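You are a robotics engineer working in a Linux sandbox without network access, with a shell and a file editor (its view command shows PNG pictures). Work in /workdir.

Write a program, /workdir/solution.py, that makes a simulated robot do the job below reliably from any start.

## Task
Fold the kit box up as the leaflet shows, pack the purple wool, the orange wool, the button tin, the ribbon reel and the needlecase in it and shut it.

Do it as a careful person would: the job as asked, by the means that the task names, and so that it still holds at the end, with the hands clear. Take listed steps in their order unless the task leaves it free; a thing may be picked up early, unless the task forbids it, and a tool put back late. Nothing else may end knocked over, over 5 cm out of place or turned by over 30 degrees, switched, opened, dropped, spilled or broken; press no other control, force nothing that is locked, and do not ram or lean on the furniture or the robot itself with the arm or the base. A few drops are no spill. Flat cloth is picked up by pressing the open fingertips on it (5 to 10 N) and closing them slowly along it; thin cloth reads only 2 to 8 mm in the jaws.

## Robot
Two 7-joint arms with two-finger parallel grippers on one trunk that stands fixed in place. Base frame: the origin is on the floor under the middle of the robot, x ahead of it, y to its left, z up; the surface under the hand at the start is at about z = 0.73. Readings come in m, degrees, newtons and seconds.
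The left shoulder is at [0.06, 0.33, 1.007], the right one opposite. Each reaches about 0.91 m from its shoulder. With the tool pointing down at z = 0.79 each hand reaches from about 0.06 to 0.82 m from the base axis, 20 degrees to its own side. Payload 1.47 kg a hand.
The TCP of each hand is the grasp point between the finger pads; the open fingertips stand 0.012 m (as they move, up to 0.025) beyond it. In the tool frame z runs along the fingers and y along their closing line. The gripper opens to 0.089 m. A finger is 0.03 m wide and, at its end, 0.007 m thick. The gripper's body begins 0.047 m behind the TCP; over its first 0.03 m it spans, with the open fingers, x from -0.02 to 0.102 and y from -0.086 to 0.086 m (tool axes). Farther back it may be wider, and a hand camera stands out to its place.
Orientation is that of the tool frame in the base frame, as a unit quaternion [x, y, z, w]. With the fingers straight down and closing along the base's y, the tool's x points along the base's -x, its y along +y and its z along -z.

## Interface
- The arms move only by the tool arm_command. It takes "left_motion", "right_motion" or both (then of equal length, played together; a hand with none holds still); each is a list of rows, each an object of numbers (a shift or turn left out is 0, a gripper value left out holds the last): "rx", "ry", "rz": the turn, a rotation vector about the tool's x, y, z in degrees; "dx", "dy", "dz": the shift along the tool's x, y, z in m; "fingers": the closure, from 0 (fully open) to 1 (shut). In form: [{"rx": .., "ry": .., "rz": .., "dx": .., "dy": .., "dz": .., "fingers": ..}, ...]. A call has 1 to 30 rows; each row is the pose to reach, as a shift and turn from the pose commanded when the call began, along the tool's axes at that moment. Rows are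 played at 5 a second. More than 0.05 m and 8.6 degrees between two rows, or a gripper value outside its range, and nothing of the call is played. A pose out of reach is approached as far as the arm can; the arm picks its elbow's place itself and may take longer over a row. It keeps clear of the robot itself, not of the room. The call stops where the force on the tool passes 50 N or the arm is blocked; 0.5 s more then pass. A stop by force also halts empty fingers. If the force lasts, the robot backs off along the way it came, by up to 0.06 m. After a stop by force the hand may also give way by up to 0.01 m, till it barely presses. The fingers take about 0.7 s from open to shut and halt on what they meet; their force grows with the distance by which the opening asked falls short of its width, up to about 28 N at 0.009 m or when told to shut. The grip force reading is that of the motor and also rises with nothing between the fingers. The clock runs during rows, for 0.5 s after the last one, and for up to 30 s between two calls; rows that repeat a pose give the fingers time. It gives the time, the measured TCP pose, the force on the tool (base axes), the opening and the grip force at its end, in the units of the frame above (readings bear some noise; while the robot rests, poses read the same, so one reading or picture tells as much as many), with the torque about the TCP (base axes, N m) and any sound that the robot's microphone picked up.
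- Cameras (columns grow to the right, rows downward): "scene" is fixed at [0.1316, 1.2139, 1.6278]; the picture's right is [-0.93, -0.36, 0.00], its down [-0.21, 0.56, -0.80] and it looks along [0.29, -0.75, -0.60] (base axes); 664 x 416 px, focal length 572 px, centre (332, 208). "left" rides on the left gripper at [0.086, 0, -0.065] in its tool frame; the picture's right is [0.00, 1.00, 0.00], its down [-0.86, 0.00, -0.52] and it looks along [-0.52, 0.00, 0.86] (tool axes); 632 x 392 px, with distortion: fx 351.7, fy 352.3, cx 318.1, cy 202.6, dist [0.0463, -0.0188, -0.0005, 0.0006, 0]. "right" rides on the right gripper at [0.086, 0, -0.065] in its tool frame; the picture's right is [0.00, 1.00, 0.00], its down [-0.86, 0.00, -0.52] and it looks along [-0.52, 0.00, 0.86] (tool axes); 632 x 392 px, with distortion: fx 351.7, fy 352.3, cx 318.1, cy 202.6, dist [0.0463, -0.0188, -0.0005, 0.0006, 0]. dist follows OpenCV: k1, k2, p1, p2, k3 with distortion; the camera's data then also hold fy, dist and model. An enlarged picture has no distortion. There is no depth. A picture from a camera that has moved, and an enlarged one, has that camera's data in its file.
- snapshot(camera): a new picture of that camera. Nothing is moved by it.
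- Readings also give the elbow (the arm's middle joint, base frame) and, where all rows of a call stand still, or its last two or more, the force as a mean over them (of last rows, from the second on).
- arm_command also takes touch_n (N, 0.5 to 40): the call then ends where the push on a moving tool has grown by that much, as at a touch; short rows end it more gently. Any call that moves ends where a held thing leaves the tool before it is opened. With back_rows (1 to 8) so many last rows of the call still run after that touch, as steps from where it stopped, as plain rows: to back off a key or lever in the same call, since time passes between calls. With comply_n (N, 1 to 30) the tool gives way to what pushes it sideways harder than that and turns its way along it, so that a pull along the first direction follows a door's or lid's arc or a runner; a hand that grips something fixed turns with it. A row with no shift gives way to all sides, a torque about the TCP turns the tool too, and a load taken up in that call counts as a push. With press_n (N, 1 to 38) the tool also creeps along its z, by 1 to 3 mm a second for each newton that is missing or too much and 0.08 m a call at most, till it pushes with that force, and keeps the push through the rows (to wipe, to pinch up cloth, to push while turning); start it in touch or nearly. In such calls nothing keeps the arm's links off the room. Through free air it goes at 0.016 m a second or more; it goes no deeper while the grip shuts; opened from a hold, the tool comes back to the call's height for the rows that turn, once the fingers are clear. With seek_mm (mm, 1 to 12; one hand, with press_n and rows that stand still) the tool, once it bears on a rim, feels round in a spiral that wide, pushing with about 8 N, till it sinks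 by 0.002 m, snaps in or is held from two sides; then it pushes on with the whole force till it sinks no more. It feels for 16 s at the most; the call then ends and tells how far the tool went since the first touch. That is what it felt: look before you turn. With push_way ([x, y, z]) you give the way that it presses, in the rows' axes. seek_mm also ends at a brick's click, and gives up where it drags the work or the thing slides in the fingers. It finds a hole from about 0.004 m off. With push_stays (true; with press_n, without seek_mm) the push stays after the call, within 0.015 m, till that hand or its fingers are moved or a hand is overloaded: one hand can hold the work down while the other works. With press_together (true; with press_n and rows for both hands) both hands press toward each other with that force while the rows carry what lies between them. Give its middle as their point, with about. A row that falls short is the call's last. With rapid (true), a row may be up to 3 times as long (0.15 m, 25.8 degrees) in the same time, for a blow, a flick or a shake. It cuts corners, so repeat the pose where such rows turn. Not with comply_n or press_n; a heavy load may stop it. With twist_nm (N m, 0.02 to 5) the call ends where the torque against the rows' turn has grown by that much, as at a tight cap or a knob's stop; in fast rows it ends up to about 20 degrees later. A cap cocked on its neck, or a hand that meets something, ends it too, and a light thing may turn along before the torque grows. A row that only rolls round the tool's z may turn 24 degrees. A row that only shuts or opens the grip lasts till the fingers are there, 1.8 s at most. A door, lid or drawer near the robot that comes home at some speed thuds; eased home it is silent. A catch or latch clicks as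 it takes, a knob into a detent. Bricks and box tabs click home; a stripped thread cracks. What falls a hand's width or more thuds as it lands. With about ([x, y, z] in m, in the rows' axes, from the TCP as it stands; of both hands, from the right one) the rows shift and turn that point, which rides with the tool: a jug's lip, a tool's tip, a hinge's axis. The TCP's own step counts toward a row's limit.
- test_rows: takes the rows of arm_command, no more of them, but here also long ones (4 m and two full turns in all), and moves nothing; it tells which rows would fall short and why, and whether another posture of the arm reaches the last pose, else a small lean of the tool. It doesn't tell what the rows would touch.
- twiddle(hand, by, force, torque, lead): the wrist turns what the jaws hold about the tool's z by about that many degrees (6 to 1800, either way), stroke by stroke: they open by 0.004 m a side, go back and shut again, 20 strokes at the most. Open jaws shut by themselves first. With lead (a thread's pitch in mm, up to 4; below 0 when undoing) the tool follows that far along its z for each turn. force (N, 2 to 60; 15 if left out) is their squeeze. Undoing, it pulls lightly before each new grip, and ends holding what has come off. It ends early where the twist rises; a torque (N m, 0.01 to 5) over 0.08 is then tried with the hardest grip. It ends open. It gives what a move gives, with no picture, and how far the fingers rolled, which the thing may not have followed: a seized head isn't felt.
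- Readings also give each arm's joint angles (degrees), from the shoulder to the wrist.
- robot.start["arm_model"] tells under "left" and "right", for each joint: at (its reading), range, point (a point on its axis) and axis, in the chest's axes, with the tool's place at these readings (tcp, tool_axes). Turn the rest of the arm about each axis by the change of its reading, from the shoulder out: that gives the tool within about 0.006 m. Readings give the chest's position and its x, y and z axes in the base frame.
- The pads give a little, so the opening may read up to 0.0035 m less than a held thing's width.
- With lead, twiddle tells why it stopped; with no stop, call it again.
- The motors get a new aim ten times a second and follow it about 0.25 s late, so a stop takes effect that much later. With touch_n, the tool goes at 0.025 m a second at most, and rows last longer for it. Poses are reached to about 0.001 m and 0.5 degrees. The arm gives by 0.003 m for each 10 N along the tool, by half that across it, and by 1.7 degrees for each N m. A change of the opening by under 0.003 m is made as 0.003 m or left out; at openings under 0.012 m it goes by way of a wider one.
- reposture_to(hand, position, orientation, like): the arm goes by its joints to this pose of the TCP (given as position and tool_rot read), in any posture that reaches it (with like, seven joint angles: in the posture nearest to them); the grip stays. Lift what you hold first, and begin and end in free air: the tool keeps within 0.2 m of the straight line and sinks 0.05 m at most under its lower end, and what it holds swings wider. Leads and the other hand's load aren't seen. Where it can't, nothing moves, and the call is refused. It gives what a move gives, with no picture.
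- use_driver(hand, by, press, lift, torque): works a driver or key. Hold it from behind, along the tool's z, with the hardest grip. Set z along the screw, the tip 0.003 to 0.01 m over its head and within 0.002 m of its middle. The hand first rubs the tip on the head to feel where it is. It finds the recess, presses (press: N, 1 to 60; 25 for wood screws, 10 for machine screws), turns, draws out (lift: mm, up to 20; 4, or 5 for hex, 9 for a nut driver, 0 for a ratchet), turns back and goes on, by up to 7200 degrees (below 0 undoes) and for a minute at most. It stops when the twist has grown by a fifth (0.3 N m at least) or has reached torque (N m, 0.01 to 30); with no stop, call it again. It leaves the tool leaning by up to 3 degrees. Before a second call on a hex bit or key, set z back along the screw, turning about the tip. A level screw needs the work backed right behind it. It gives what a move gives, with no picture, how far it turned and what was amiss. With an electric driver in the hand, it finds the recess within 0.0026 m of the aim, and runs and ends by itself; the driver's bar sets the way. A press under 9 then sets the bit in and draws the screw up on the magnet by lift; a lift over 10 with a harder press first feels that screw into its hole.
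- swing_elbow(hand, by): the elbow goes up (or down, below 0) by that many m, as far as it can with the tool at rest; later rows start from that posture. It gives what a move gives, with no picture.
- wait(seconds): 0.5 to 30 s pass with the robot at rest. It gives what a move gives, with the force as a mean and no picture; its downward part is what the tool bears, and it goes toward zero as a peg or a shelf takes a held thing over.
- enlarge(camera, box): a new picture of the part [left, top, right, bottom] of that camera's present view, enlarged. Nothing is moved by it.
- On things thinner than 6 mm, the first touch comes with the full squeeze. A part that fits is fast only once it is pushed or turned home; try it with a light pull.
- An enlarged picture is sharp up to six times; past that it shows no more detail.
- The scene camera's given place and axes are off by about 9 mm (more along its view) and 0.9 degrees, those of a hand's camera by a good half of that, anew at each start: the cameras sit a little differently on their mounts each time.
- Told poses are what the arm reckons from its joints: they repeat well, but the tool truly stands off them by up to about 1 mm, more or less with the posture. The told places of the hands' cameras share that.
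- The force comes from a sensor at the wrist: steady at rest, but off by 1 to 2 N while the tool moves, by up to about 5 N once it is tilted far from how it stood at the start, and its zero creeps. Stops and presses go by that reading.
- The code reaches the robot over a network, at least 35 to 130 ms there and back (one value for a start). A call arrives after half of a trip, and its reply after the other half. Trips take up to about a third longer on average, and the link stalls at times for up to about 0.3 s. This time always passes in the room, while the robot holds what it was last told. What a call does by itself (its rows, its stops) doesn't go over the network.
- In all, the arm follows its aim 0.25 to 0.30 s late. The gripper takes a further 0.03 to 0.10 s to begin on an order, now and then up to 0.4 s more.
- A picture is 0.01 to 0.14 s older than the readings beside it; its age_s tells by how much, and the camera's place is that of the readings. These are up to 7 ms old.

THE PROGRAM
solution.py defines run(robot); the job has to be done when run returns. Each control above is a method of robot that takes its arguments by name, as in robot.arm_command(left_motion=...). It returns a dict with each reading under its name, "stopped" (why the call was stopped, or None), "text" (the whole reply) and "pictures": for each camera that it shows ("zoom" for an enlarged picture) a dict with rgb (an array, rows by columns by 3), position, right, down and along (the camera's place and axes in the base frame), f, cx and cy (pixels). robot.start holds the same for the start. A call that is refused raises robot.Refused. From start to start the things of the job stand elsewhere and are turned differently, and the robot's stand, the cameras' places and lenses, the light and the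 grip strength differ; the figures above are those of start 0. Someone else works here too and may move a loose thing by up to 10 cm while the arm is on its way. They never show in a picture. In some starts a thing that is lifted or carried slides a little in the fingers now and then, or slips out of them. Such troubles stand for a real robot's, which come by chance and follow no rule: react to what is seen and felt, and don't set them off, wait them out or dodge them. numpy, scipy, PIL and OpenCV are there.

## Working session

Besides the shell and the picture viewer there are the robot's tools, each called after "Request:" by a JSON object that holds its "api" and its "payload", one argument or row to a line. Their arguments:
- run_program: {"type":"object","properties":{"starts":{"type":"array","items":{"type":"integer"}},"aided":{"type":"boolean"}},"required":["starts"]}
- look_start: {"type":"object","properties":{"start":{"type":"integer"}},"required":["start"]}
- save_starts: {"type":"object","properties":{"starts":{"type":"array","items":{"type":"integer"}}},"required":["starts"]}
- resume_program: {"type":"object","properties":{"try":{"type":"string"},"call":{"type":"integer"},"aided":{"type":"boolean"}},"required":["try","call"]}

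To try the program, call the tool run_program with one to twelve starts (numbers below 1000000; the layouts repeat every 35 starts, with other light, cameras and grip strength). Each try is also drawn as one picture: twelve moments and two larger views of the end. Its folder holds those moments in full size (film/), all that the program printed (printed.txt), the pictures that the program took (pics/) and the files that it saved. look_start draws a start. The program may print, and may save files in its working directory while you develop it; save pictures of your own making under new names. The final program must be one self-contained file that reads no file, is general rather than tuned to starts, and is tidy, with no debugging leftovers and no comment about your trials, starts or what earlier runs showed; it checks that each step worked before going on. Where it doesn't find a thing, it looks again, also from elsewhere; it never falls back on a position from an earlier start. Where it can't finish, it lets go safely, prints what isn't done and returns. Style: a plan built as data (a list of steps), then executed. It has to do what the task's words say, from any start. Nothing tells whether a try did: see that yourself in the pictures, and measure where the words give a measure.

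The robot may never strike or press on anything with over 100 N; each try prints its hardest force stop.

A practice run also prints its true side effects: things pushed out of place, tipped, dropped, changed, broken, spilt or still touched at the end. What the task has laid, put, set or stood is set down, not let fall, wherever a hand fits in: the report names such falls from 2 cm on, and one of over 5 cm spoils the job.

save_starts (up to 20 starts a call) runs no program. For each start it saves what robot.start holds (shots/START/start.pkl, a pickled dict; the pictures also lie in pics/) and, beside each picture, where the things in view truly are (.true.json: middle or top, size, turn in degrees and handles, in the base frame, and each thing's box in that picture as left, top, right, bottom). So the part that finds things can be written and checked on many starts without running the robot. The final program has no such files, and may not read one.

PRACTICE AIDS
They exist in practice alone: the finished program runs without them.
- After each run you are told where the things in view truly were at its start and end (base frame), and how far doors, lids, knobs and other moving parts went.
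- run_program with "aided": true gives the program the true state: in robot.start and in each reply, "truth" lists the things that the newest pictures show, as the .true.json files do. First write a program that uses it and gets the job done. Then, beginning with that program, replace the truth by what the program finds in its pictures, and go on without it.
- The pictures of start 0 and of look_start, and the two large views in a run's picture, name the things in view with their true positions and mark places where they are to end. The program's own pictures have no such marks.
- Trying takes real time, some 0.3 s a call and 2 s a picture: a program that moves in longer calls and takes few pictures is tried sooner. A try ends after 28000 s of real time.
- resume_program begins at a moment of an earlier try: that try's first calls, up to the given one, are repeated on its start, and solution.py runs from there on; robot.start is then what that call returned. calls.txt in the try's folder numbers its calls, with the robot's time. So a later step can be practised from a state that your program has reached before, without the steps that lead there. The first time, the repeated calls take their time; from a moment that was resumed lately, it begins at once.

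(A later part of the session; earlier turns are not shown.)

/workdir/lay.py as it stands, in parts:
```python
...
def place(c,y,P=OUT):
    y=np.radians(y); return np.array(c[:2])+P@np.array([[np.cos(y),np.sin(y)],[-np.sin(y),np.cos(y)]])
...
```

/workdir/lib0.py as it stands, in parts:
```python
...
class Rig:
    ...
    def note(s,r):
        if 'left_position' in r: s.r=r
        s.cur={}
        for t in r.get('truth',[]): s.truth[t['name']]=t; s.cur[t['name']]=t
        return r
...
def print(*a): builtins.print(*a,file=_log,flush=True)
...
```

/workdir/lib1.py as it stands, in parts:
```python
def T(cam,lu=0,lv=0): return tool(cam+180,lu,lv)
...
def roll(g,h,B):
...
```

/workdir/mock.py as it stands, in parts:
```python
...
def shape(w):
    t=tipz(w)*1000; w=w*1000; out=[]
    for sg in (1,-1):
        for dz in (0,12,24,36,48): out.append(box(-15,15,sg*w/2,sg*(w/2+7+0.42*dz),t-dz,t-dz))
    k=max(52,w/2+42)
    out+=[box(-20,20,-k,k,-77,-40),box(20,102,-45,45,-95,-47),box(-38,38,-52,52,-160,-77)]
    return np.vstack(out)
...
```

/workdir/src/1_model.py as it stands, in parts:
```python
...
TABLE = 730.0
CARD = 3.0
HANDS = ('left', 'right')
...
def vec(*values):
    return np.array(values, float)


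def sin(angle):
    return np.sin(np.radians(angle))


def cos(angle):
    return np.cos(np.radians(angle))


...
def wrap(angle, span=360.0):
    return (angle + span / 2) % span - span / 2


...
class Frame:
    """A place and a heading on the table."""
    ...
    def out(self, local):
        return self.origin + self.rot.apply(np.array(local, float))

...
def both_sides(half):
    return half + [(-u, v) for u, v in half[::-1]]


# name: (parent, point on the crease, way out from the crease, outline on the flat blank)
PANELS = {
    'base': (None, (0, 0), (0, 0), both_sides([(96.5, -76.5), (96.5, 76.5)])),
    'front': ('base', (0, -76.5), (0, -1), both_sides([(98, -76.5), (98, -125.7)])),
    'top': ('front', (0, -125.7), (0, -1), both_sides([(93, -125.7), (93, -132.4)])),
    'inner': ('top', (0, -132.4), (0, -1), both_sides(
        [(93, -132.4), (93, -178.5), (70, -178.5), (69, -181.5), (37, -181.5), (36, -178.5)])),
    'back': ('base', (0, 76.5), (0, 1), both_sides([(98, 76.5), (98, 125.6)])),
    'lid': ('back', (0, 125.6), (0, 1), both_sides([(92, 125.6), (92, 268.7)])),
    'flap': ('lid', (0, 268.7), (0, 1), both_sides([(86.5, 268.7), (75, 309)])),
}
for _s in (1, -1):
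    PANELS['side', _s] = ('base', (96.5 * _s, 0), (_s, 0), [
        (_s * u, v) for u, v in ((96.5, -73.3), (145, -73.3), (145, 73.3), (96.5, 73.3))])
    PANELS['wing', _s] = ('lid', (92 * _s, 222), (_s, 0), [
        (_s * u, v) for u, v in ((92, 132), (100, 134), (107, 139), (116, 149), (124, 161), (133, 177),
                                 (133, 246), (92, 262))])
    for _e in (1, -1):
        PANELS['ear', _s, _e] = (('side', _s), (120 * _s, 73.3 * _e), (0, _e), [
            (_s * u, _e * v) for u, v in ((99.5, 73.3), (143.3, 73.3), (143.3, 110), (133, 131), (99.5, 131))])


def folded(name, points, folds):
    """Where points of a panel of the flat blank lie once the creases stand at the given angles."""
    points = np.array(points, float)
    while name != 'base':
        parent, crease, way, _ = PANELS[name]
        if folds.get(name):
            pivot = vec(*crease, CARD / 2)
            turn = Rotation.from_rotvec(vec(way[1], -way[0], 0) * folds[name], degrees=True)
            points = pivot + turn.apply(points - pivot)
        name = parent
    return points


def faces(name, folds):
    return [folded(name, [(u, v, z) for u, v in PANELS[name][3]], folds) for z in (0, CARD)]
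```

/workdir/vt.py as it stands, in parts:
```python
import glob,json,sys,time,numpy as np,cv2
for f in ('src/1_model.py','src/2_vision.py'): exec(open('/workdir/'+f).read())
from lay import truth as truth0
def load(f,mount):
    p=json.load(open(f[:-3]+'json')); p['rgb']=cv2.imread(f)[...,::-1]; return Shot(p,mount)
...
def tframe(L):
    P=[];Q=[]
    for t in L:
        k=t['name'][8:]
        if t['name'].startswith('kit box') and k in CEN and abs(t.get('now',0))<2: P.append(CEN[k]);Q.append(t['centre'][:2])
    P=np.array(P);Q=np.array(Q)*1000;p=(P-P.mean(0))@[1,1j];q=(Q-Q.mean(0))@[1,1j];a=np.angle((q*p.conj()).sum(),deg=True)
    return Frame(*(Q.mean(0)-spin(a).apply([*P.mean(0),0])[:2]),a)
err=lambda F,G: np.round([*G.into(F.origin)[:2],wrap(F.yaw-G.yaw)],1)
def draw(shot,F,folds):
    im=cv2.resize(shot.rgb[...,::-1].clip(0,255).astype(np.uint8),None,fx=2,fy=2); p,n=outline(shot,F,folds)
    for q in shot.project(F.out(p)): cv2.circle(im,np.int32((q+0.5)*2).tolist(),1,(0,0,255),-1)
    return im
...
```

```bash
cd /workdir && python3 - <<'EOF'
s=open('src/1_model.py').read()
s=s[:s.index("# name: (parent")]+'''# name: (parent, point on the crease, way out from the crease, outline on the flat blank)
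PANELS = {
    'base': (None, (0, 0), (0, 0), both_sides([(96.5, -76.5), (96.5, 76.5)])),
    'front': ('base', (0, -76.5), (0, -1), both_sides([(98, -76.5), (98, -125.7)])),
    'top': ('front', (0, -125.7), (0, -1), both_sides([(93.3, -125.7), (93.3, -132.4)])),
    'inner': ('top', (0, -132.4), (0, -1), both_sides(
        [(93.3, -132.4), (91, -179.4), (70.5, -179.4), (69.5, -182.6), (36.5, -182.6)])),
    'back': ('base', (0, 76.5), (0, 1), both_sides([(98, 76.5), (98, 125.6)])),
    'lid': ('back', (0, 125.6), (0, 1), both_sides([(92, 125.6), (92, 268.7)])),
    'flap': ('lid', (0, 268.7), (0, 1), both_sides([(86.5, 268.7), (75.5, 307.5)])),
}
SIDE = [(96.5, -73.3), (145, -73.3), (145, 73.3), (96.5, 73.3)]
WING = [(92, 130.5), (100, 132.4), (107, 137.4), (116, 147.4), (124, 159.4), (132.7, 175.4), (132.7, 244.8),
        (92, 260.8)]
EAR = {1: [(99.5, 73.3), (143.3, 73.3), (143.3, 108.7), (133, 129.2), (99.5, 129.2)],
       -1: [(99.5, -73.3), (143.3, -73.3), (143.3, -112), (133, -133.2), (99.5, -133.2)]}
for _side in (1, -1):
    PANELS['side', _side] = ('base', (96.5 * _side, 0), (_side, 0), np.multiply(SIDE, (_side, 1)))
    PANELS['wing', _side] = ('lid', (92 * _side, 222), (_side, 0), np.multiply(WING, (_side, 1)))
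    for _end in (1, -1):
        PANELS['ear', _side, _end] = (('side', _side), (120 * _side, 73.3 * _end), (0, _end),
                                      np.multiply(EAR[_end], (_side, 1)))


def layout(frame, folds):
    """For each panel the matrix that takes its points on the flat blank to the room, creases standing at folds."""
    places = {'base': np.column_stack([frame.rot.as_matrix(), frame.origin])}
    for name, (parent, crease, (a, b), _) in PANELS.items():
        if parent:
            angle, pivot = folds.get(name, 0.0), vec(*crease, CARD / 2)
            cross = np.array([[0, 0, -a], [0, 0, -b], [a, b, 0]], float)
            turn = np.eye(3) + sin(angle) * cross + (1 - cos(angle)) * cross @ cross
            places[name] = places[parent] @ np.block([[turn, (pivot - turn @ pivot)[:, None]], [vec(0, 0, 0, 1)]])
    return places


def put(place, points):
    return points @ place[:, :3].T + place[:, 3]


def face(name, height):
    corners = np.array(PANELS[name][3], float)
    return np.column_stack([corners, np.full(len(corners), height)])


def solid(name):
    return np.vstack([face(name, 0), face(name, CARD)])


# name: (length, width, height, height of what is seen from above, hue, least strength of colour, area seen)
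THINGS = {
    'purple wool': (62, 42, 18, 11, 52, 0.45, 1650),
    'orange wool': (62, 42, 18, 11, -57, 0.7, 1650),
    'button tin': (47, 47, 18, 18, None, None, None),
    'ribbon reel': (50, 50, 17, 17, 180, 0.25, 1500),
    'needlecase': (80, 22, 16, 9, 0, 0.35, 1800),
}


def footprint(name, place):
    """Points that fill a thing's outline on the table."""
    length, width = THINGS[name][:2]
    a, b = np.meshgrid(np.linspace(-1, 1, 13), np.linspace(-1, 1, 9))
    if length == width:
        a, b = a * np.sqrt(1 - b * b / 2), b * np.sqrt(1 - a * a / 2)
    return place.out(np.column_stack([a.ravel() * length / 2, b.ravel() * width / 2, 0 * a.ravel()]))
'''
open('src/1_model.py','w').write(s)
EOF
cat > src/2_vision.py <<'EOF'


# ---------------------------------------------------------------- seeing

class Shot:
    """A hand camera's picture without distortion; mount is that camera's shift and turn off its told place."""

    def __init__(self, picture, mount):
        self.lens = np.array([[picture['f'], 0, picture['cx']],
                              [0, picture.get('fy', picture['f']), picture['cy']], [0, 0, 1]], float)
        rgb = np.asarray(picture['rgb'], np.float32)
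        self.rgb = cv2.undistort(rgb, self.lens, np.array(picture.get('dist', [0] * 5), float))
        self.position = np.array(picture['position']) * 1000
        self.axes = np.array([picture['right'], picture['down'], picture['along']], float).T
        self.mount = mount
        grey = self.rgb.mean(2)
        self.lit = cv2.erode(np.uint8(grey > 0.4 * np.median(grey)), np.ones((3, 3))).astype(np.float32)
        self.light = np.log(grey + 6)
        logs = np.log(self.rgb + 6)
        self.warmth = logs[..., 0] - logs[..., 2]
        self.cardness = self.warmth + LUM * self.light
        tint = logs[..., [0, 2]] - logs[..., 1:2]
        self.tint = tint - np.median(tint[self.lit > 0], 0)

    def project(self, points):
        axes = self.axes @ Rotation.from_rotvec(self.mount[3:], degrees=True).as_matrix()
        seen = (points - self.position - self.axes @ self.mount[:3]) @ axes @ self.lens.T
        return seen[..., :2] / np.maximum(seen[..., 2:], 1.0)


LUM = 0.3


def sample(image, pixels):
    pixels = pixels.astype(np.float32)
    return cv2.remap(image, pixels[..., 0], pixels[..., 1], cv2.INTER_LINEAR)


def grid(middle, half, pitch, height):
    """Points of a level square; columns run along x and rows along y."""
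    steps = np.arange(-half, half + pitch / 2, pitch)
    x, y = np.meshgrid(middle[0] + steps, middle[1] + steps)
    return np.stack([x, y, np.full_like(x, TABLE + height)], -1)


def paint(shape, outlines):
    mask = np.zeros(shape, np.uint8)
    for corners in outlines:
        cv2.fillConvexPoly(mask, cv2.convexHull(np.int32(np.clip(corners, -2e4, 2e4) * 16)), 1, shift=4)
    return mask


def silhouette(shot, places):
    """For each panel: its points that lie on the box's outline in the picture, and the outline's normals there."""
    mask = paint(np.multiply(shot.lit.shape, 4),
                 [shot.project(put(places[name], solid(name))) * 4 + 1.5 for name in PANELS])
    for name in PANELS:
        points, normals = [], []
        for corners in (face(name, 0), face(name, CARD)):
            pixels = shot.project(put(places[name], corners))
            for a, b, run in zip(corners, np.roll(corners, -1, 0), np.roll(pixels, -1, 0) - pixels):
                count = int(np.linalg.norm(b - a) / 5)
                if count >= 2 and np.linalg.norm(run) > 4:
                    points += [np.linspace(a, b, count + 2)[1:-1]] * 2
                    normals += [np.tile(vec(run[1], -run[0]) * side / np.linalg.norm(run), (count, 1))
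                                for side in (1, -1)]
        if points:
            points, normals = np.vstack(points), np.vstack(normals)
            pixels = shot.project(put(places[name], points))
            covered = sample(mask, (pixels[:, None] + normals[:, None] * vec(-1, 0.6, 2, 4, 7)[:, None]) * 4 + 1.5)
            keep = (covered[:, 0] > 0) & ~covered[:, 1:].any(1)
            if keep.any():
                yield name, points[keep], pixels[keep], normals[keep]


def edges(shot, pixels, normals, reach):
    """Seeks the step from card to table along each normal; gives where it is and how high."""
    steps = np.arange(-reach - 2, reach + 2.1, 0.5)
    line = pixels[:, None] + normals[:, None] * steps[:, None]
    across = normals[:, None, ::-1] * (1, -1)
    profile = sum(sample(shot.cardness, line + k * across) for k in (-2, -1, 0, 1, 2)) / 5
    drop = cv2.filter2D(profile, -1, vec(1, 2, 2, 1.5, 0, -1.5, -2, -2, -1)[None] / 6.5)
    lit = cv2.erode(sample(shot.lit, line), np.ones((1, 9))) > 0.99
    best = np.argmax((drop * lit * (1 - 0.4 * (steps / reach) ** 2))[:, 4:-4], 1) + 4
    before, peak, after = (drop[np.arange(len(best)), best + k] for k in (-1, 0, 1))
    nudge = np.clip((after - before) / np.maximum(2 * (2 * peak - before - after), 1e-6), -1, 1)
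    return pixels + normals * (steps[best] + 0.5 * nudge)[:, None], peak * lit[np.arange(len(best)), best]


def fit(shots, frame, folds, loose=None, mounts=(), reaches=(12, 6, 3, 3)):
    """Fits the box's place to its outline in the pictures, and with it the creases in loose (name: how
    uncertain) and the given camera mounts.  Gives the place, the folds and the length of outline that agrees."""
    loose = loose or {}
    first = 3 + len(loose)
    values = np.concatenate([frame.origin[:2], [frame.yaw], [folds.get(name, 0.0) for name in loose], *mounts])
    expected = np.concatenate([values[:first], np.zeros(6 * len(mounts))])
    spread = np.concatenate([[10, 10, 4], list(loose.values()), np.tile([4, 4, 4, 0.4, 0.4, 0.4], len(mounts))])

    def adopt(values):
        for k, mount in enumerate(mounts):
            mount[:] = values[first + 6 * k:first + 6 * k + 6]
        return Frame(*values[:3]), {**folds, **dict(zip(loose, values[3:first]))}

    def misses(values):
        places = layout(*adopt(values))
        return np.concatenate([(values - expected) / spread] + [
            ((shot.project(put(places[name], points)) - found) * normals).sum(1)
            for shot, name, points, found, normals in matches])

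    for reach in reaches:
        matches = []
        for shot in shots:
            parts = [(name, points, *edges(shot, pixels, normals, reach), normals)
                     for name, points, pixels, normals in silhouette(shot, layout(*adopt(values)))]
            for name, points, found, height, normals in parts:
                good = height > 0.09
                matches.append((shot, name, points[good], found[good], normals[good]))
        values = least_squares(misses, values, loss='cauchy', f_scale=reach / 5, max_nfev=15).x
    return *adopt(values), 5 * int((np.abs(misses(values)[len(values):]) < 1.2).sum())


def likeliest_fold(shot, frame, folds, name, angles):
    """The angle of one crease at which the box's outline meets most edges in the picture."""
    def score(angle):
        parts = silhouette(shot, layout(frame, {**folds, name: angle}))
        heights = [edges(shot, pixels, normals, 3)[1] for _, _, pixels, normals in parts]
        return sum(np.where(h == 0, 0, np.clip(h - 0.1, -0.1, 0.1)).sum() for h in heights)
    return float(max(angles, key=score))


def search(shot, frame, folds, reach, turns):
    """The place within reach of frame, turned by one of turns, where the box's outline fits best."""
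    pitch, half, ways = 4, 400, ((1, 0), (0, 1))
    pixels = shot.project(grid(frame.origin, half + reach, pitch, 0))
    seen = cv2.erode(np.uint8(sample(shot.lit, pixels) > 0.99), np.ones((3, 3)))
    warmth = sample(cv2.blur(shot.warmth, (3, 3)), pixels)
    slopes = [np.clip(cv2.Sobel(warmth, cv2.CV_32F, *way) / 4, -0.12, 0.12) * seen for way in ways]
    eye = shot.position - frame.origin
    best = (-np.inf, frame)
    for turn in turns:
        places = layout(Frame(*frame.origin[:2], frame.yaw + turn), folds)
        solids = [put(places[name], solid(name)) - frame.origin for name in PANELS]
        cast = [eye + (points - eye) * eye[2] / np.maximum(eye[2] - points[:, 2:], 20) for points in solids]
        mask = paint((2 * half // pitch + 1,) * 2, [(points[:, :2] + half) / pitch for points in cast])
        mask = cv2.GaussianBlur(mask.astype(np.float32), (0, 0), 1.0)
        score = sum(cv2.matchTemplate(slope, cv2.Sobel(mask, cv2.CV_32F, *way), cv2.TM_CCORR)
                    for slope, way in zip(slopes, ways))
        _, top, _, at = cv2.minMaxLoc(score)
        if top > best[0]:
            best = (top, Frame(*(frame.origin[:2] + vec(*at) * pitch - reach), frame.yaw + turn))
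    return best[1]


def find_label(shot, points, pitch):
    """The tin's label: a pale disc with print on it, paler than the rim round it."""
    pixels = shot.project(points)
    light = cv2.GaussianBlur(sample(shot.light, pixels), (0, 0), 0.7 / pitch)
    seen = sample(shot.lit, pixels)

    def ring(image, radius):
        return np.array([cv2.warpAffine(image, np.array([[1, 0, -radius * cos(a) / pitch],
                                                         [0, 1, -radius * sin(a) / pitch]]), image.shape[::-1])
                         for a in range(0, 360, 20)])

    def over_label(image):
        return cv2.blur(image, (int(26 / pitch) | 1,) * 2)

    step = ring(light, 18) - np.minimum(ring(light, 22), ring(light, 25))
    score = np.percentile(step, 20, axis=0) + 0.2 * step.mean(0)
    printed = np.sqrt(np.maximum(over_label(light * light) - over_label(light) ** 2, 0))
    colour = np.linalg.norm(over_label(sample(shot.tint, pixels)), axis=2)
    score *= (ring(seen, 26).min(0) > 0.99) & (colour < 0.3) & (printed > 0.03)
    _, top, _, (column, row) = cv2.minMaxLoc(score)
    if top < 0.13:
        return None
    peak = (score > 0.75 * top) & (np.linalg.norm(points - points[row, column], axis=2) < 6)
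    return Frame(*points[peak].mean(0)[:2], 0)


def find_thing(shot, name, middle, half, floor=0.0):
    """Where a thing lies, if the picture shows it whole within half of middle; the heading is its long way."""
    length, width, _, level, hue, strength, area = THINGS[name]
    pitch = 1.0 if half < 200 else 1.5
    points = grid(middle, half, pitch, floor + level)
    if hue is None:
        return find_label(shot, points, pitch)
    pixels = shot.project(points)
    tint = sample(cv2.blur(shot.tint, (3, 3)), pixels)
    hues = np.degrees(np.arctan2(tint[..., 1], tint[..., 0]))
    mask = np.uint8((np.abs(wrap(hues - hue)) < (40 if hue == 180 else 22)) & (np.linalg.norm(tint, axis=2) > strength))
    mask = cv2.morphologyEx(mask, cv2.MORPH_CLOSE, np.ones((3, 3)))
    blobs = cv2.findContours(mask, cv2.RETR_EXTERNAL, cv2.CHAIN_APPROX_NONE)[0]
    mask = cv2.morphologyEx(cv2.drawContours(mask, blobs, -1, 1, -1), cv2.MORPH_OPEN, np.ones((5, 5)))
    blobs = [cv2.convexHull(blob) for blob in cv2.findContours(mask, cv2.RETR_EXTERNAL, cv2.CHAIN_APPROX_NONE)[0]]
    blobs = [blob for blob in blobs if 0.6 < cv2.contourArea(blob) * pitch ** 2 / area < 1.8]
    if not blobs:
        return None
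    blob = max(blobs, key=cv2.contourArea)
    rim = pixels[blob[:, 0, 1], blob[:, 0, 0]]
    if rim.min() < 3 or (rim > np.subtract(shot.lit.shape[::-1], 4)).any() or blob.min() < 1 \
            or blob.max() > len(mask) - 2:
        return None
    (column, row), (along, across), heading = cv2.minAreaRect(blob)
    if 'wool' in name:
        inside = cv2.erode(paint(mask.shape, [blob[:, 0]]), np.ones((7, 7))) > 0
        light = sample(shot.light, pixels)
        dx, dy = (cv2.Sobel(light, cv2.CV_32F, *way)[inside] for way in ((1, 0), (0, 1)))
        along, across = (np.abs(dx * cos(a) + dy * sin(a)).mean() for a in (heading, heading + 90))
    x, y = points[0, 0, :2] + vec(column, row) * pitch
    return Frame(x, y, heading if along > across else heading + 90)


def bare_table(shot, spots, radius):
    """For each spot, whether the picture shows nothing but table within radius of it."""
    disc = np.array([(r * cos(a), r * sin(a), 0) for r in (radius, radius / 2) for a in range(0, 360, 20)])
    pixels = shot.project(spots[:, None] + disc)
    plain = np.linalg.norm(sample(cv2.blur(shot.tint, (7, 7)), pixels), axis=2) < 0.17
    return (plain & (sample(shot.lit, pixels) > 0.99)).all(1)
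EOF
python3 - <<'EOF'
s=open('/workdir/vt.py').read()
s=s[:s.index('def draw')]+'''def draw(shot,F,folds,k=2):
    im=cv2.resize(shot.rgb[...,::-1].clip(0,255).astype(np.uint8),None,fx=k,fy=k)
    for _,_,px,_ in silhouette(shot,layout(F,folds)):
        for q in px: cv2.circle(im,np.int32((q+0.5)*k).tolist(),1,(0,0,255),-1)
    return im
if __name__=='__main__':
    for d in sorted(glob.glob('runs/047_*')):
        s=int(d.split('start')[1]); L=sorted(glob.glob(d+'/pics/*_left.png'))[1:]; R=sorted(glob.glob(d+'/pics/*_right.png'))[1:]
        m={h:np.zeros(6) for h in HANDS}; t=time.time(); T=truth0(s); o=f'{s:2d}'
        if len(R)>=8:
            G=tframe(json.load(open(d+'/truth_c.json'))+json.load(open(d+'/truth_d.json')))
            S=[load(f,m['left']) for f in L[-3:]]+[load(f,m['right']) for f in R[-2:]]
            F,_,n=fit(S,Frame(*(G.origin[:2]+3),G.yaw+1),{},None,list(m.values()))
            o+=f' cal {err(F,G)} {n}'
        for k in (0,1):
            o+='\\n   '
            for i,nm in enumerate(THINGS):
                G=Frame(*np.array(T[nm]['centre'][:2])*1000,T[nm]['yaw'])
                F=find_thing(load(R[0],m['right']),nm,(640,-80),330) if k==0 else find_thing(load(R[1+i],m['right']),nm,G.origin,130)
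                o+=' None' if F is None else ' (%.1f %.1f %s)'%(*(F.origin-G.origin)[:2],'%.0f'%wrap(F.yaw-G.yaw,180) if i in(0,1,4) else '')
        print(o,'%.1fs'%(time.time()-t))
'''
open('/workdir/vt.py','w').write(s)
EOF
python3 vt.py
```

```text
 0 cal [-0.4  0.1 -0. ] 4595
    (-0.5 0.1 -0) (-1.0 -0.2 0) (-2.7 -0.2 ) (-0.8 0.0 ) (-1.1 0.7 0)
    (-0.5 0.6 -0) (-1.9 -1.5 0) (-2.5 0.0 ) (-1.0 -0.5 ) (-0.7 -2.2 0) 1.4s
15 cal [ 0.7 -0.3 -0.1] 4515
    (-1.1 -1.5 -0) (-0.9 -1.1 2) (-0.7 -0.7 ) (-2.2 -1.2 ) (-2.6 -2.4 1)
    (0.8 -4.2 0) (0.2 -3.7 -1) (1.2 -2.5 ) (0.5 -3.5 ) (-0.7 -3.4 -0) 1.3s
29 cal [0.6 0.6 0.2] 4310
    (1.2 -1.8 4) (1.8 -2.5 0) (1.4 -0.1 ) (1.8 -2.0 ) (1.2 -1.3 -0)
    (-0.2 -0.1 -0) (-0.9 -0.9 -0) (1.2 0.7 ) (1.0 -1.0 ) (-0.7 -0.6 -0) 1.3s
 3 cal [0.3 0.8 1. ] 4550
    (-0.1 -1.4 0) (-3.3 -0.7 1) (-1.4 -5.8 ) (-2.0 2.8 ) (-2.5 -2.5 2)
    (-0.9 -1.7 1) (-1.0 -0.3 1) (0.7 0.8 ) (0.0 0.0 ) (-1.0 -1.5 2) 1.2s
30 cal [ 1.7 -0.6  0.7] 4300
    (-2.3 -2.9 1) (-2.3 0.4 0) (-0.8 -3.6 ) (-2.5 0.2 ) (-0.7 0.5 1)
    (1.0 -1.0 1) (1.9 -0.8 0) (1.8 -0.8 ) (3.9 -2.7 ) (1.1 -1.5 1) 1.4s
 5
    (-0.1 -1.7 1) (-0.4 -4.0 0) (0.8 -1.0 ) (3.0 -1.0 ) (1.3 -2.1 0)
    (-6.4 -0.5 0) (-6.3 -2.9 2) (-6.3 1.1 ) (-4.5 0.5 ) (-6.9 -0.5 1) 0.4s
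 6 cal [-1.2  0.1 -0.6] 4735
    (-1.4 -1.9 -1) (-2.1 0.6 1) (-1.0 0.3 ) (-1.2 -0.5 ) (-0.8 -1.3 0)
    (-1.0 -1.3 -1) (-2.5 -1.0 1) (-0.9 -0.8 ) (-1.0 -0.5 ) (-2.0 -1.7 -0) 1.3s
 9 cal [-0.6  0.1  0.7] 4425
    (-1.4 -1.4 1) (-0.3 3.4 -0) (0.0 -1.9 ) (-1.2 0.8 ) (-0.4 -0.1 1)
    (-3.1 0.5 0) (-1.2 2.0 -0) (-3.5 1.6 ) (-3.0 0.0 ) (-3.3 1.5 1) 1.3s
```

```bash
cd /workdir && ls && cat src/1_model.py && cat src/2_vision.py
```

```text
__pycache__
e1.py
e2.py
e3.py
geo.py
last.sh
lay.py
lib0.py
lib1.py
lib2.py
mk.sh
mock.py
mont.py
pics
rect.py
runs
shots
solution.py
src
start0
vt.py
vt2.py
"""Folds the kit box, packs the five things into it and shuts it.

Lengths are in mm and angles in degrees.  The box frame has its origin on the table under the
middle of the box's base; u runs along the front wall, v from the front wall to the lid, z up.
"""
import itertools

import cv2
import numpy as np
from scipy.optimize import least_squares
from scipy.spatial.transform import Rotation

TABLE = 730.0
CARD = 3.0
HANDS = ('left', 'right')
SHOULDER = {'left': np.array([60.0, 330.0, 1007.0]), 'right': np.array([60.0, -330.0, 1007.0])}
UP = np.array([0.0, 0.0, 1.0])


class Trouble(Exception):
    """A step did not work out."""


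def vec(*values):
    return np.array(values, float)


def sin(angle):
    return np.sin(np.radians(angle))


def cos(angle):
    return np.cos(np.radians(angle))


def bearing(d):
    return float(np.degrees(np.arctan2(d[1], d[0])))


def wrap(angle, span=360.0):
    return (angle + span / 2) % span - span / 2


def spin(angle):
    return Rotation.from_euler('z', angle, degrees=True)


class Frame:
    """A place and a heading on the table."""

    def __init__(self, x, y, yaw):
        self.origin, self.yaw, self.rot = vec(x, y, TABLE), float(yaw), spin(yaw)

    def out(self, local):
        return self.origin + self.rot.apply(np.array(local, float))

    def into(self, world):
        return self.rot.inv().apply(world - self.origin)

    def toward(self, other, share):
        x, y, _ = self.origin + (other.origin - self.origin) * share
        return Frame(x, y, self.yaw + (other.yaw - self.yaw) * share)

    def near(self, other, reach, turn):
        return np.linalg.norm(self.origin - other.origin) < reach and abs(wrap(self.yaw - other.yaw)) < turn


# ---------------------------------------------------------------- the box and the things

def both_sides(half):
    return half + [(-u, v) for u, v in half[::-1]]


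# name: (parent, point on the crease, way out from the crease, outline on the flat blank)
PANELS = {
    'base': (None, (0, 0), (0, 0), both_sides([(96.5, -76.5), (96.5, 76.5)])),
    'front': ('base', (0, -76.5), (0, -1), both_sides([(98, -76.5), (98, -125.7)])),
    'top': ('front', (0, -125.7), (0, -1), both_sides([(93.3, -125.7), (93.3, -132.4)])),
    'inner': ('top', (0, -132.4), (0, -1), both_sides(
        [(93.3, -132.4), (91, -179.4), (70.5, -179.4), (69.5, -182.6), (36.5, -182.6)])),
    'back': ('base', (0, 76.5), (0, 1), both_sides([(98, 76.5), (98, 125.6)])),
    'lid': ('back', (0, 125.6), (0, 1), both_sides([(92, 125.6), (92, 268.7)])),
    'flap': ('lid', (0, 268.7), (0, 1), both_sides([(86.5, 268.7), (75.5, 307.5)])),
}
SIDE = [(96.5, -73.3), (145, -73.3), (145, 73.3), (96.5, 73.3)]
WING = [(92, 130.5), (100, 132.4), (107, 137.4), (116, 147.4), (124, 159.4), (132.7, 175.4), (132.7, 244.8),
        (92, 260.8)]
EAR = {1: [(99.5, 73.3), (143.3, 73.3), (143.3, 108.7), (133, 129.2), (99.5, 129.2)],
       -1: [(99.5, -73.3), (143.3, -73.3), (143.3, -112), (133, -133.2), (99.5, -133.2)]}
for _side in (1, -1):
    PANELS['side', _side] = ('base', (96.5 * _side, 0), (_side, 0), np.multiply(SIDE, (_side, 1)))
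    PANELS['wing', _side] = ('lid', (92 * _side, 222), (_side, 0), np.multiply(WING, (_side, 1)))
    for _end in (1, -1):
        PANELS['ear', _side, _end] = (('side', _side), (120 * _side, 73.3 * _end), (0, _end),
                                      np.multiply(EAR[_end], (_side, 1)))


def layout(frame, folds):
    """For each panel the matrix that takes its points on the flat blank to the room, creases standing at folds."""
    places = {'base': np.column_stack([frame.rot.as_matrix(), frame.origin])}
    for name, (parent, crease, (a, b), _) in PANELS.items():
        if parent:
            angle, pivot = folds.get(name, 0.0), vec(*crease, CARD / 2)
            cross = np.array([[0, 0, -a], [0, 0, -b], [a, b, 0]], float)
            turn = np.eye(3) + sin(angle) * cross + (1 - cos(angle)) * cross @ cross
            places[name] = places[parent] @ np.block([[turn, (pivot - turn @ pivot)[:, None]], [vec(0, 0, 0, 1)]])
    return places


def put(place, points):
    return points @ place[:, :3].T + place[:, 3]


def face(name, height):
    corners = np.array(PANELS[name][3], float)
    return np.column_stack([corners, np.full(len(corners), height)])


def solid(name):
    return np.vstack([face(name, 0), face(name, CARD)])


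# name: (length, width, height, height of what is seen from above, hue, least strength of colour, area seen)
THINGS = {
    'purple wool': (62, 42, 18, 11, 52, 0.45, 1650),
    'orange wool': (62, 42, 18, 11, -57, 0.7, 1650),
    'button tin': (47, 47, 18, 18, None, None, None),
    'ribbon reel': (50, 50, 17, 17, 180, 0.25, 1500),
    'needlecase': (80, 22, 16, 9, 0, 0.35, 1800),
}


def footprint(name, place):
    """Points that fill a thing's outline on the table."""
    length, width = THINGS[name][:2]
    a, b = np.meshgrid(np.linspace(-1, 1, 13), np.linspace(-1, 1, 9))
    if length == width:
        a, b = a * np.sqrt(1 - b * b / 2), b * np.sqrt(1 - a * a / 2)
    return place.out(np.column_stack([a.ravel() * length / 2, b.ravel() * width / 2, 0 * a.ravel()]))


# ---------------------------------------------------------------- seeing

class Shot:
    """A hand camera's picture without distortion; mount is that camera's shift and turn off its told place."""

    def __init__(self, picture, mount):
        self.lens = np.array([[picture['f'], 0, picture['cx']],
                              [0, picture.get('fy', picture['f']), picture['cy']], [0, 0, 1]], float)
        rgb = np.asarray(picture['rgb'], np.float32)
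        self.rgb = cv2.undistort(rgb, self.lens, np.array(picture.get('dist', [0] * 5), float))
        self.position = np.array(picture['position']) * 1000
        self.axes = np.array([picture['right'], picture['down'], picture['along']], float).T
        self.mount = mount
        grey = self.rgb.mean(2)
        self.lit = cv2.erode(np.uint8(grey > 0.4 * np.median(grey)), np.ones((3, 3))).astype(np.float32)
        self.light = np.log(grey + 6)
        logs = np.log(self.rgb + 6)
        self.warmth = logs[..., 0] - logs[..., 2]
        self.cardness = self.warmth + LUM * self.light
        tint = logs[..., [0, 2]] - logs[..., 1:2]
        self.tint = tint - np.median(tint[self.lit > 0], 0)

    def project(self, points):
        axes = self.axes @ Rotation.from_rotvec(self.mount[3:], degrees=True).as_matrix()
        seen = (points - self.position - self.axes @ self.mount[:3]) @ axes @ self.lens.T
        return seen[..., :2] / np.maximum(seen[..., 2:], 1.0)


LUM = 0.3


def sample(image, pixels):
    pixels = pixels.astype(np.float32)
    return cv2.remap(image, pixels[..., 0], pixels[..., 1], cv2.INTER_LINEAR)


def grid(middle, half, pitch, height):
    """Points of a level square; columns run along x and rows along y."""
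    steps = np.arange(-half, half + pitch / 2, pitch)
    x, y = np.meshgrid(middle[0] + steps, middle[1] + steps)
    return np.stack([x, y, np.full_like(x, TABLE + height)], -1)


def paint(shape, outlines):
    mask = np.zeros(shape, np.uint8)
    for corners in outlines:
        cv2.fillConvexPoly(mask, cv2.convexHull(np.int32(np.clip(corners, -2e4, 2e4) * 16)), 1, shift=4)
    return mask


def silhouette(shot, places):
    """For each panel: its points that lie on the box's outline in the picture, and the outline's normals there."""
    mask = paint(np.multiply(shot.lit.shape, 4),
                 [shot.project(put(places[name], solid(name))) * 4 + 1.5 for name in PANELS])
    for name in PANELS:
        points, normals = [], []
        for corners in (face(name, 0), face(name, CARD)):
            pixels = shot.project(put(places[name], corners))
            for a, b, run in zip(corners, np.roll(corners, -1, 0), np.roll(pixels, -1, 0) - pixels):
                count = int(np.linalg.norm(b - a) / 5)
                if count >= 2 and np.linalg.norm(run) > 4:
                    points += [np.linspace(a, b, count + 2)[1:-1]] * 2
                    normals += [np.tile(vec(run[1], -run[0]) * side / np.linalg.norm(run), (count, 1))
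                                for side in (1, -1)]
        if points:
            points, normals = np.vstack(points), np.vstack(normals)
            pixels = shot.project(put(places[name], points))
            covered = sample(mask, (pixels[:, None] + normals[:, None] * vec(-1, 0.6, 2, 4, 7)[:, None]) * 4 + 1.5)
            keep = (covered[:, 0] > 0) & ~covered[:, 1:].any(1)
            if keep.any():
                yield name, points[keep], pixels[keep], normals[keep]


def edges(shot, pixels, normals, reach):
    """Seeks the step from card to table along each normal; gives where it is and how high."""
    steps = np.arange(-reach - 2, reach + 2.1, 0.5)
    line = pixels[:, None] + normals[:, None] * steps[:, None]
    across = normals[:, None, ::-1] * (1, -1)
    profile = sum(sample(shot.cardness, line + k * across) for k in (-2, -1, 0, 1, 2)) / 5
    drop = cv2.filter2D(profile, -1, vec(1, 2, 2, 1.5, 0, -1.5, -2, -2, -1)[None] / 6.5)
    lit = cv2.erode(sample(shot.lit, line), np.ones((1, 9))) > 0.99
    best = np.argmax((drop * lit * (1 - 0.4 * (steps / reach) ** 2))[:, 4:-4], 1) + 4
    before, peak, after = (drop[np.arange(len(best)), best + k] for k in (-1, 0, 1))
    nudge = np.clip((after - before) / np.maximum(2 * (2 * peak - before - after), 1e-6), -1, 1)
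    return pixels + normals * (steps[best] + 0.5 * nudge)[:, None], peak * lit[np.arange(len(best)), best]


def fit(shots, frame, folds, loose=None, mounts=(), reaches=(12, 6, 3, 3)):
    """Fits the box's place to its outline in the pictures, and with it the creases in loose (name: how
    uncertain) and the given camera mounts.  Gives the place, the folds and the length of outline that agrees."""
    loose = loose or {}
    first = 3 + len(loose)
    values = np.concatenate([frame.origin[:2], [frame.yaw], [folds.get(name, 0.0) for name in loose], *mounts])
    expected = np.concatenate([values[:first], np.zeros(6 * len(mounts))])
    spread = np.concatenate([[10, 10, 4], list(loose.values()), np.tile([4, 4, 4, 0.4, 0.4, 0.4], len(mounts))])

    def adopt(values):
        for k, mount in enumerate(mounts):
            mount[:] = values[first + 6 * k:first + 6 * k + 6]
        return Frame(*values[:3]), {**folds, **dict(zip(loose, values[3:first]))}

    def misses(values):
        places = layout(*adopt(values))
        return np.concatenate([(values - expected) / spread] + [
            ((shot.project(put(places[name], points)) - found) * normals).sum(1)
            for shot, name, points, found, normals in matches])

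    for reach in reaches:
        matches = []
        for shot in shots:
            parts = [(name, points, *edges(shot, pixels, normals, reach), normals)
                     for name, points, pixels, normals in silhouette(shot, layout(*adopt(values)))]
            for name, points, found, height, normals in parts:
                good = height > 0.09
                matches.append((shot, name, points[good], found[good], normals[good]))
        values = least_squares(misses, values, loss='cauchy', f_scale=reach / 5, max_nfev=15).x
    return *adopt(values), 5 * int((np.abs(misses(values)[len(values):]) < 1.2).sum())


def likeliest_fold(shot, frame, folds, name, angles):
    """The angle of one crease at which the box's outline meets most edges in the picture."""
    def score(angle):
        parts = silhouette(shot, layout(frame, {**folds, name: angle}))
        heights = [edges(shot, pixels, normals, 3)[1] for _, _, pixels, normals in parts]
        return sum(np.where(h == 0, 0, np.clip(h - 0.1, -0.1, 0.1)).sum() for h in heights)
    return float(max(angles, key=score))


def search(shot, frame, folds, reach, turns):
    """The place within reach of frame, turned by one of turns, where the box's outline fits best."""
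    pitch, half, ways = 4, 400, ((1, 0), (0, 1))
    pixels = shot.project(grid(frame.origin, half + reach, pitch, 0))
    seen = cv2.erode(np.uint8(sample(shot.lit, pixels) > 0.99), np.ones((3, 3)))
    warmth = sample(cv2.blur(shot.warmth, (3, 3)), pixels)
    slopes = [np.clip(cv2.Sobel(warmth, cv2.CV_32F, *way) / 4, -0.12, 0.12) * seen for way in ways]
    eye = shot.position - frame.origin
    best = (-np.inf, frame)
    for turn in turns:
        places = layout(Frame(*frame.origin[:2], frame.yaw + turn), folds)
        solids = [put(places[name], solid(name)) - frame.origin for name in PANELS]
        cast = [eye + (points - eye) * eye[2] / np.maximum(eye[2] - points[:, 2:], 20) for points in solids]
        mask = paint((2 * half // pitch + 1,) * 2, [(points[:, :2] + half) / pitch for points in cast])
        mask = cv2.GaussianBlur(mask.astype(np.float32), (0, 0), 1.0)
        score = sum(cv2.matchTemplate(slope, cv2.Sobel(mask, cv2.CV_32F, *way), cv2.TM_CCORR)
                    for slope, way in zip(slopes, ways))
        _, top, _, at = cv2.minMaxLoc(score)
        if top > best[0]:
            best = (top, Frame(*(frame.origin[:2] + vec(*at) * pitch - reach), frame.yaw + turn))
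    return best[1]


def find_label(shot, points, pitch):
    """The tin's label: a pale disc with print on it, paler than the rim round it."""
    pixels = shot.project(points)
    light = cv2.GaussianBlur(sample(shot.light, pixels), (0, 0), 0.7 / pitch)
    seen = sample(shot.lit, pixels)

    def ring(image, radius):
        return np.array([cv2.warpAffine(image, np.array([[1, 0, -radius * cos(a) / pitch],
                                                         [0, 1, -radius * sin(a) / pitch]]), image.shape[::-1])
                         for a in range(0, 360, 20)])

    def over_label(image):
        return cv2.blur(image, (int(26 / pitch) | 1,) * 2)

    step = ring(light, 18) - np.minimum(ring(light, 22), ring(light, 25))
    score = np.percentile(step, 20, axis=0) + 0.2 * step.mean(0)
    printed = np.sqrt(np.maximum(over_label(light * light) - over_label(light) ** 2, 0))
    colour = np.linalg.norm(over_label(sample(shot.tint, pixels)), axis=2)
    score *= (ring(seen, 26).min(0) > 0.99) & (colour < 0.3) & (printed > 0.03)
    _, top, _, (column, row) = cv2.minMaxLoc(score)
    if top < 0.13:
        return None
    peak = (score > 0.75 * top) & (np.linalg.norm(points - points[row, column], axis=2) < 6)
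    return Frame(*points[peak].mean(0)[:2], 0)


def find_thing(shot, name, middle, half, floor=0.0):
    """Where a thing lies, if the picture shows it whole within half of middle; the heading is its long way."""
    length, width, _, level, hue, strength, area = THINGS[name]
    pitch = 1.0 if half < 200 else 1.5
    points = grid(middle, half, pitch, floor + level)
    if hue is None:
        return find_label(shot, points, pitch)
    pixels = shot.project(points)
    tint = sample(cv2.blur(shot.tint, (3, 3)), pixels)
    hues = np.degrees(np.arctan2(tint[..., 1], tint[..., 0]))
    mask = np.uint8((np.abs(wrap(hues - hue)) < (40 if hue == 180 else 22)) & (np.linalg.norm(tint, axis=2) > strength))
    mask = cv2.morphologyEx(mask, cv2.MORPH_CLOSE, np.ones((3, 3)))
    blobs = cv2.findContours(mask, cv2.RETR_EXTERNAL, cv2.CHAIN_APPROX_NONE)[0]
    mask = cv2.morphologyEx(cv2.drawContours(mask, blobs, -1, 1, -1), cv2.MORPH_OPEN, np.ones((5, 5)))
    blobs = [cv2.convexHull(blob) for blob in cv2.findContours(mask, cv2.RETR_EXTERNAL, cv2.CHAIN_APPROX_NONE)[0]]
    blobs = [blob for blob in blobs if 0.6 < cv2.contourArea(blob) * pitch ** 2 / area < 1.8]
    if not blobs:
        return None
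    blob = max(blobs, key=cv2.contourArea)
    rim = pixels[blob[:, 0, 1], blob[:, 0, 0]]
    if rim.min() < 3 or (rim > np.subtract(shot.lit.shape[::-1], 4)).any() or blob.min() < 1 \
            or blob.max() > len(mask) - 2:
        return None
    (column, row), (along, across), heading = cv2.minAreaRect(blob)
    if 'wool' in name:
        inside = cv2.erode(paint(mask.shape, [blob[:, 0]]), np.ones((7, 7))) > 0
        light = sample(shot.light, pixels)
        dx, dy = (cv2.Sobel(light, cv2.CV_32F, *way)[inside] for way in ((1, 0), (0, 1)))
        along, across = (np.abs(dx * cos(a) + dy * sin(a)).mean() for a in (heading, heading + 90))
    x, y = points[0, 0, :2] + vec(column, row) * pitch
    return Frame(x, y, heading if along > across else heading + 90)


def bare_table(shot, spots, radius):
    """For each spot, whether the picture shows nothing but table within radius of it."""
    disc = np.array([(r * cos(a), r * sin(a), 0) for r in (radius, radius / 2) for a in range(0, 360, 20)])
    pixels = shot.project(spots[:, None] + disc)
    plain = np.linalg.norm(sample(cv2.blur(shot.tint, (7, 7)), pixels), axis=2) < 0.17
    return (plain & (sample(shot.lit, pixels) > 0.99)).all(1)
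```

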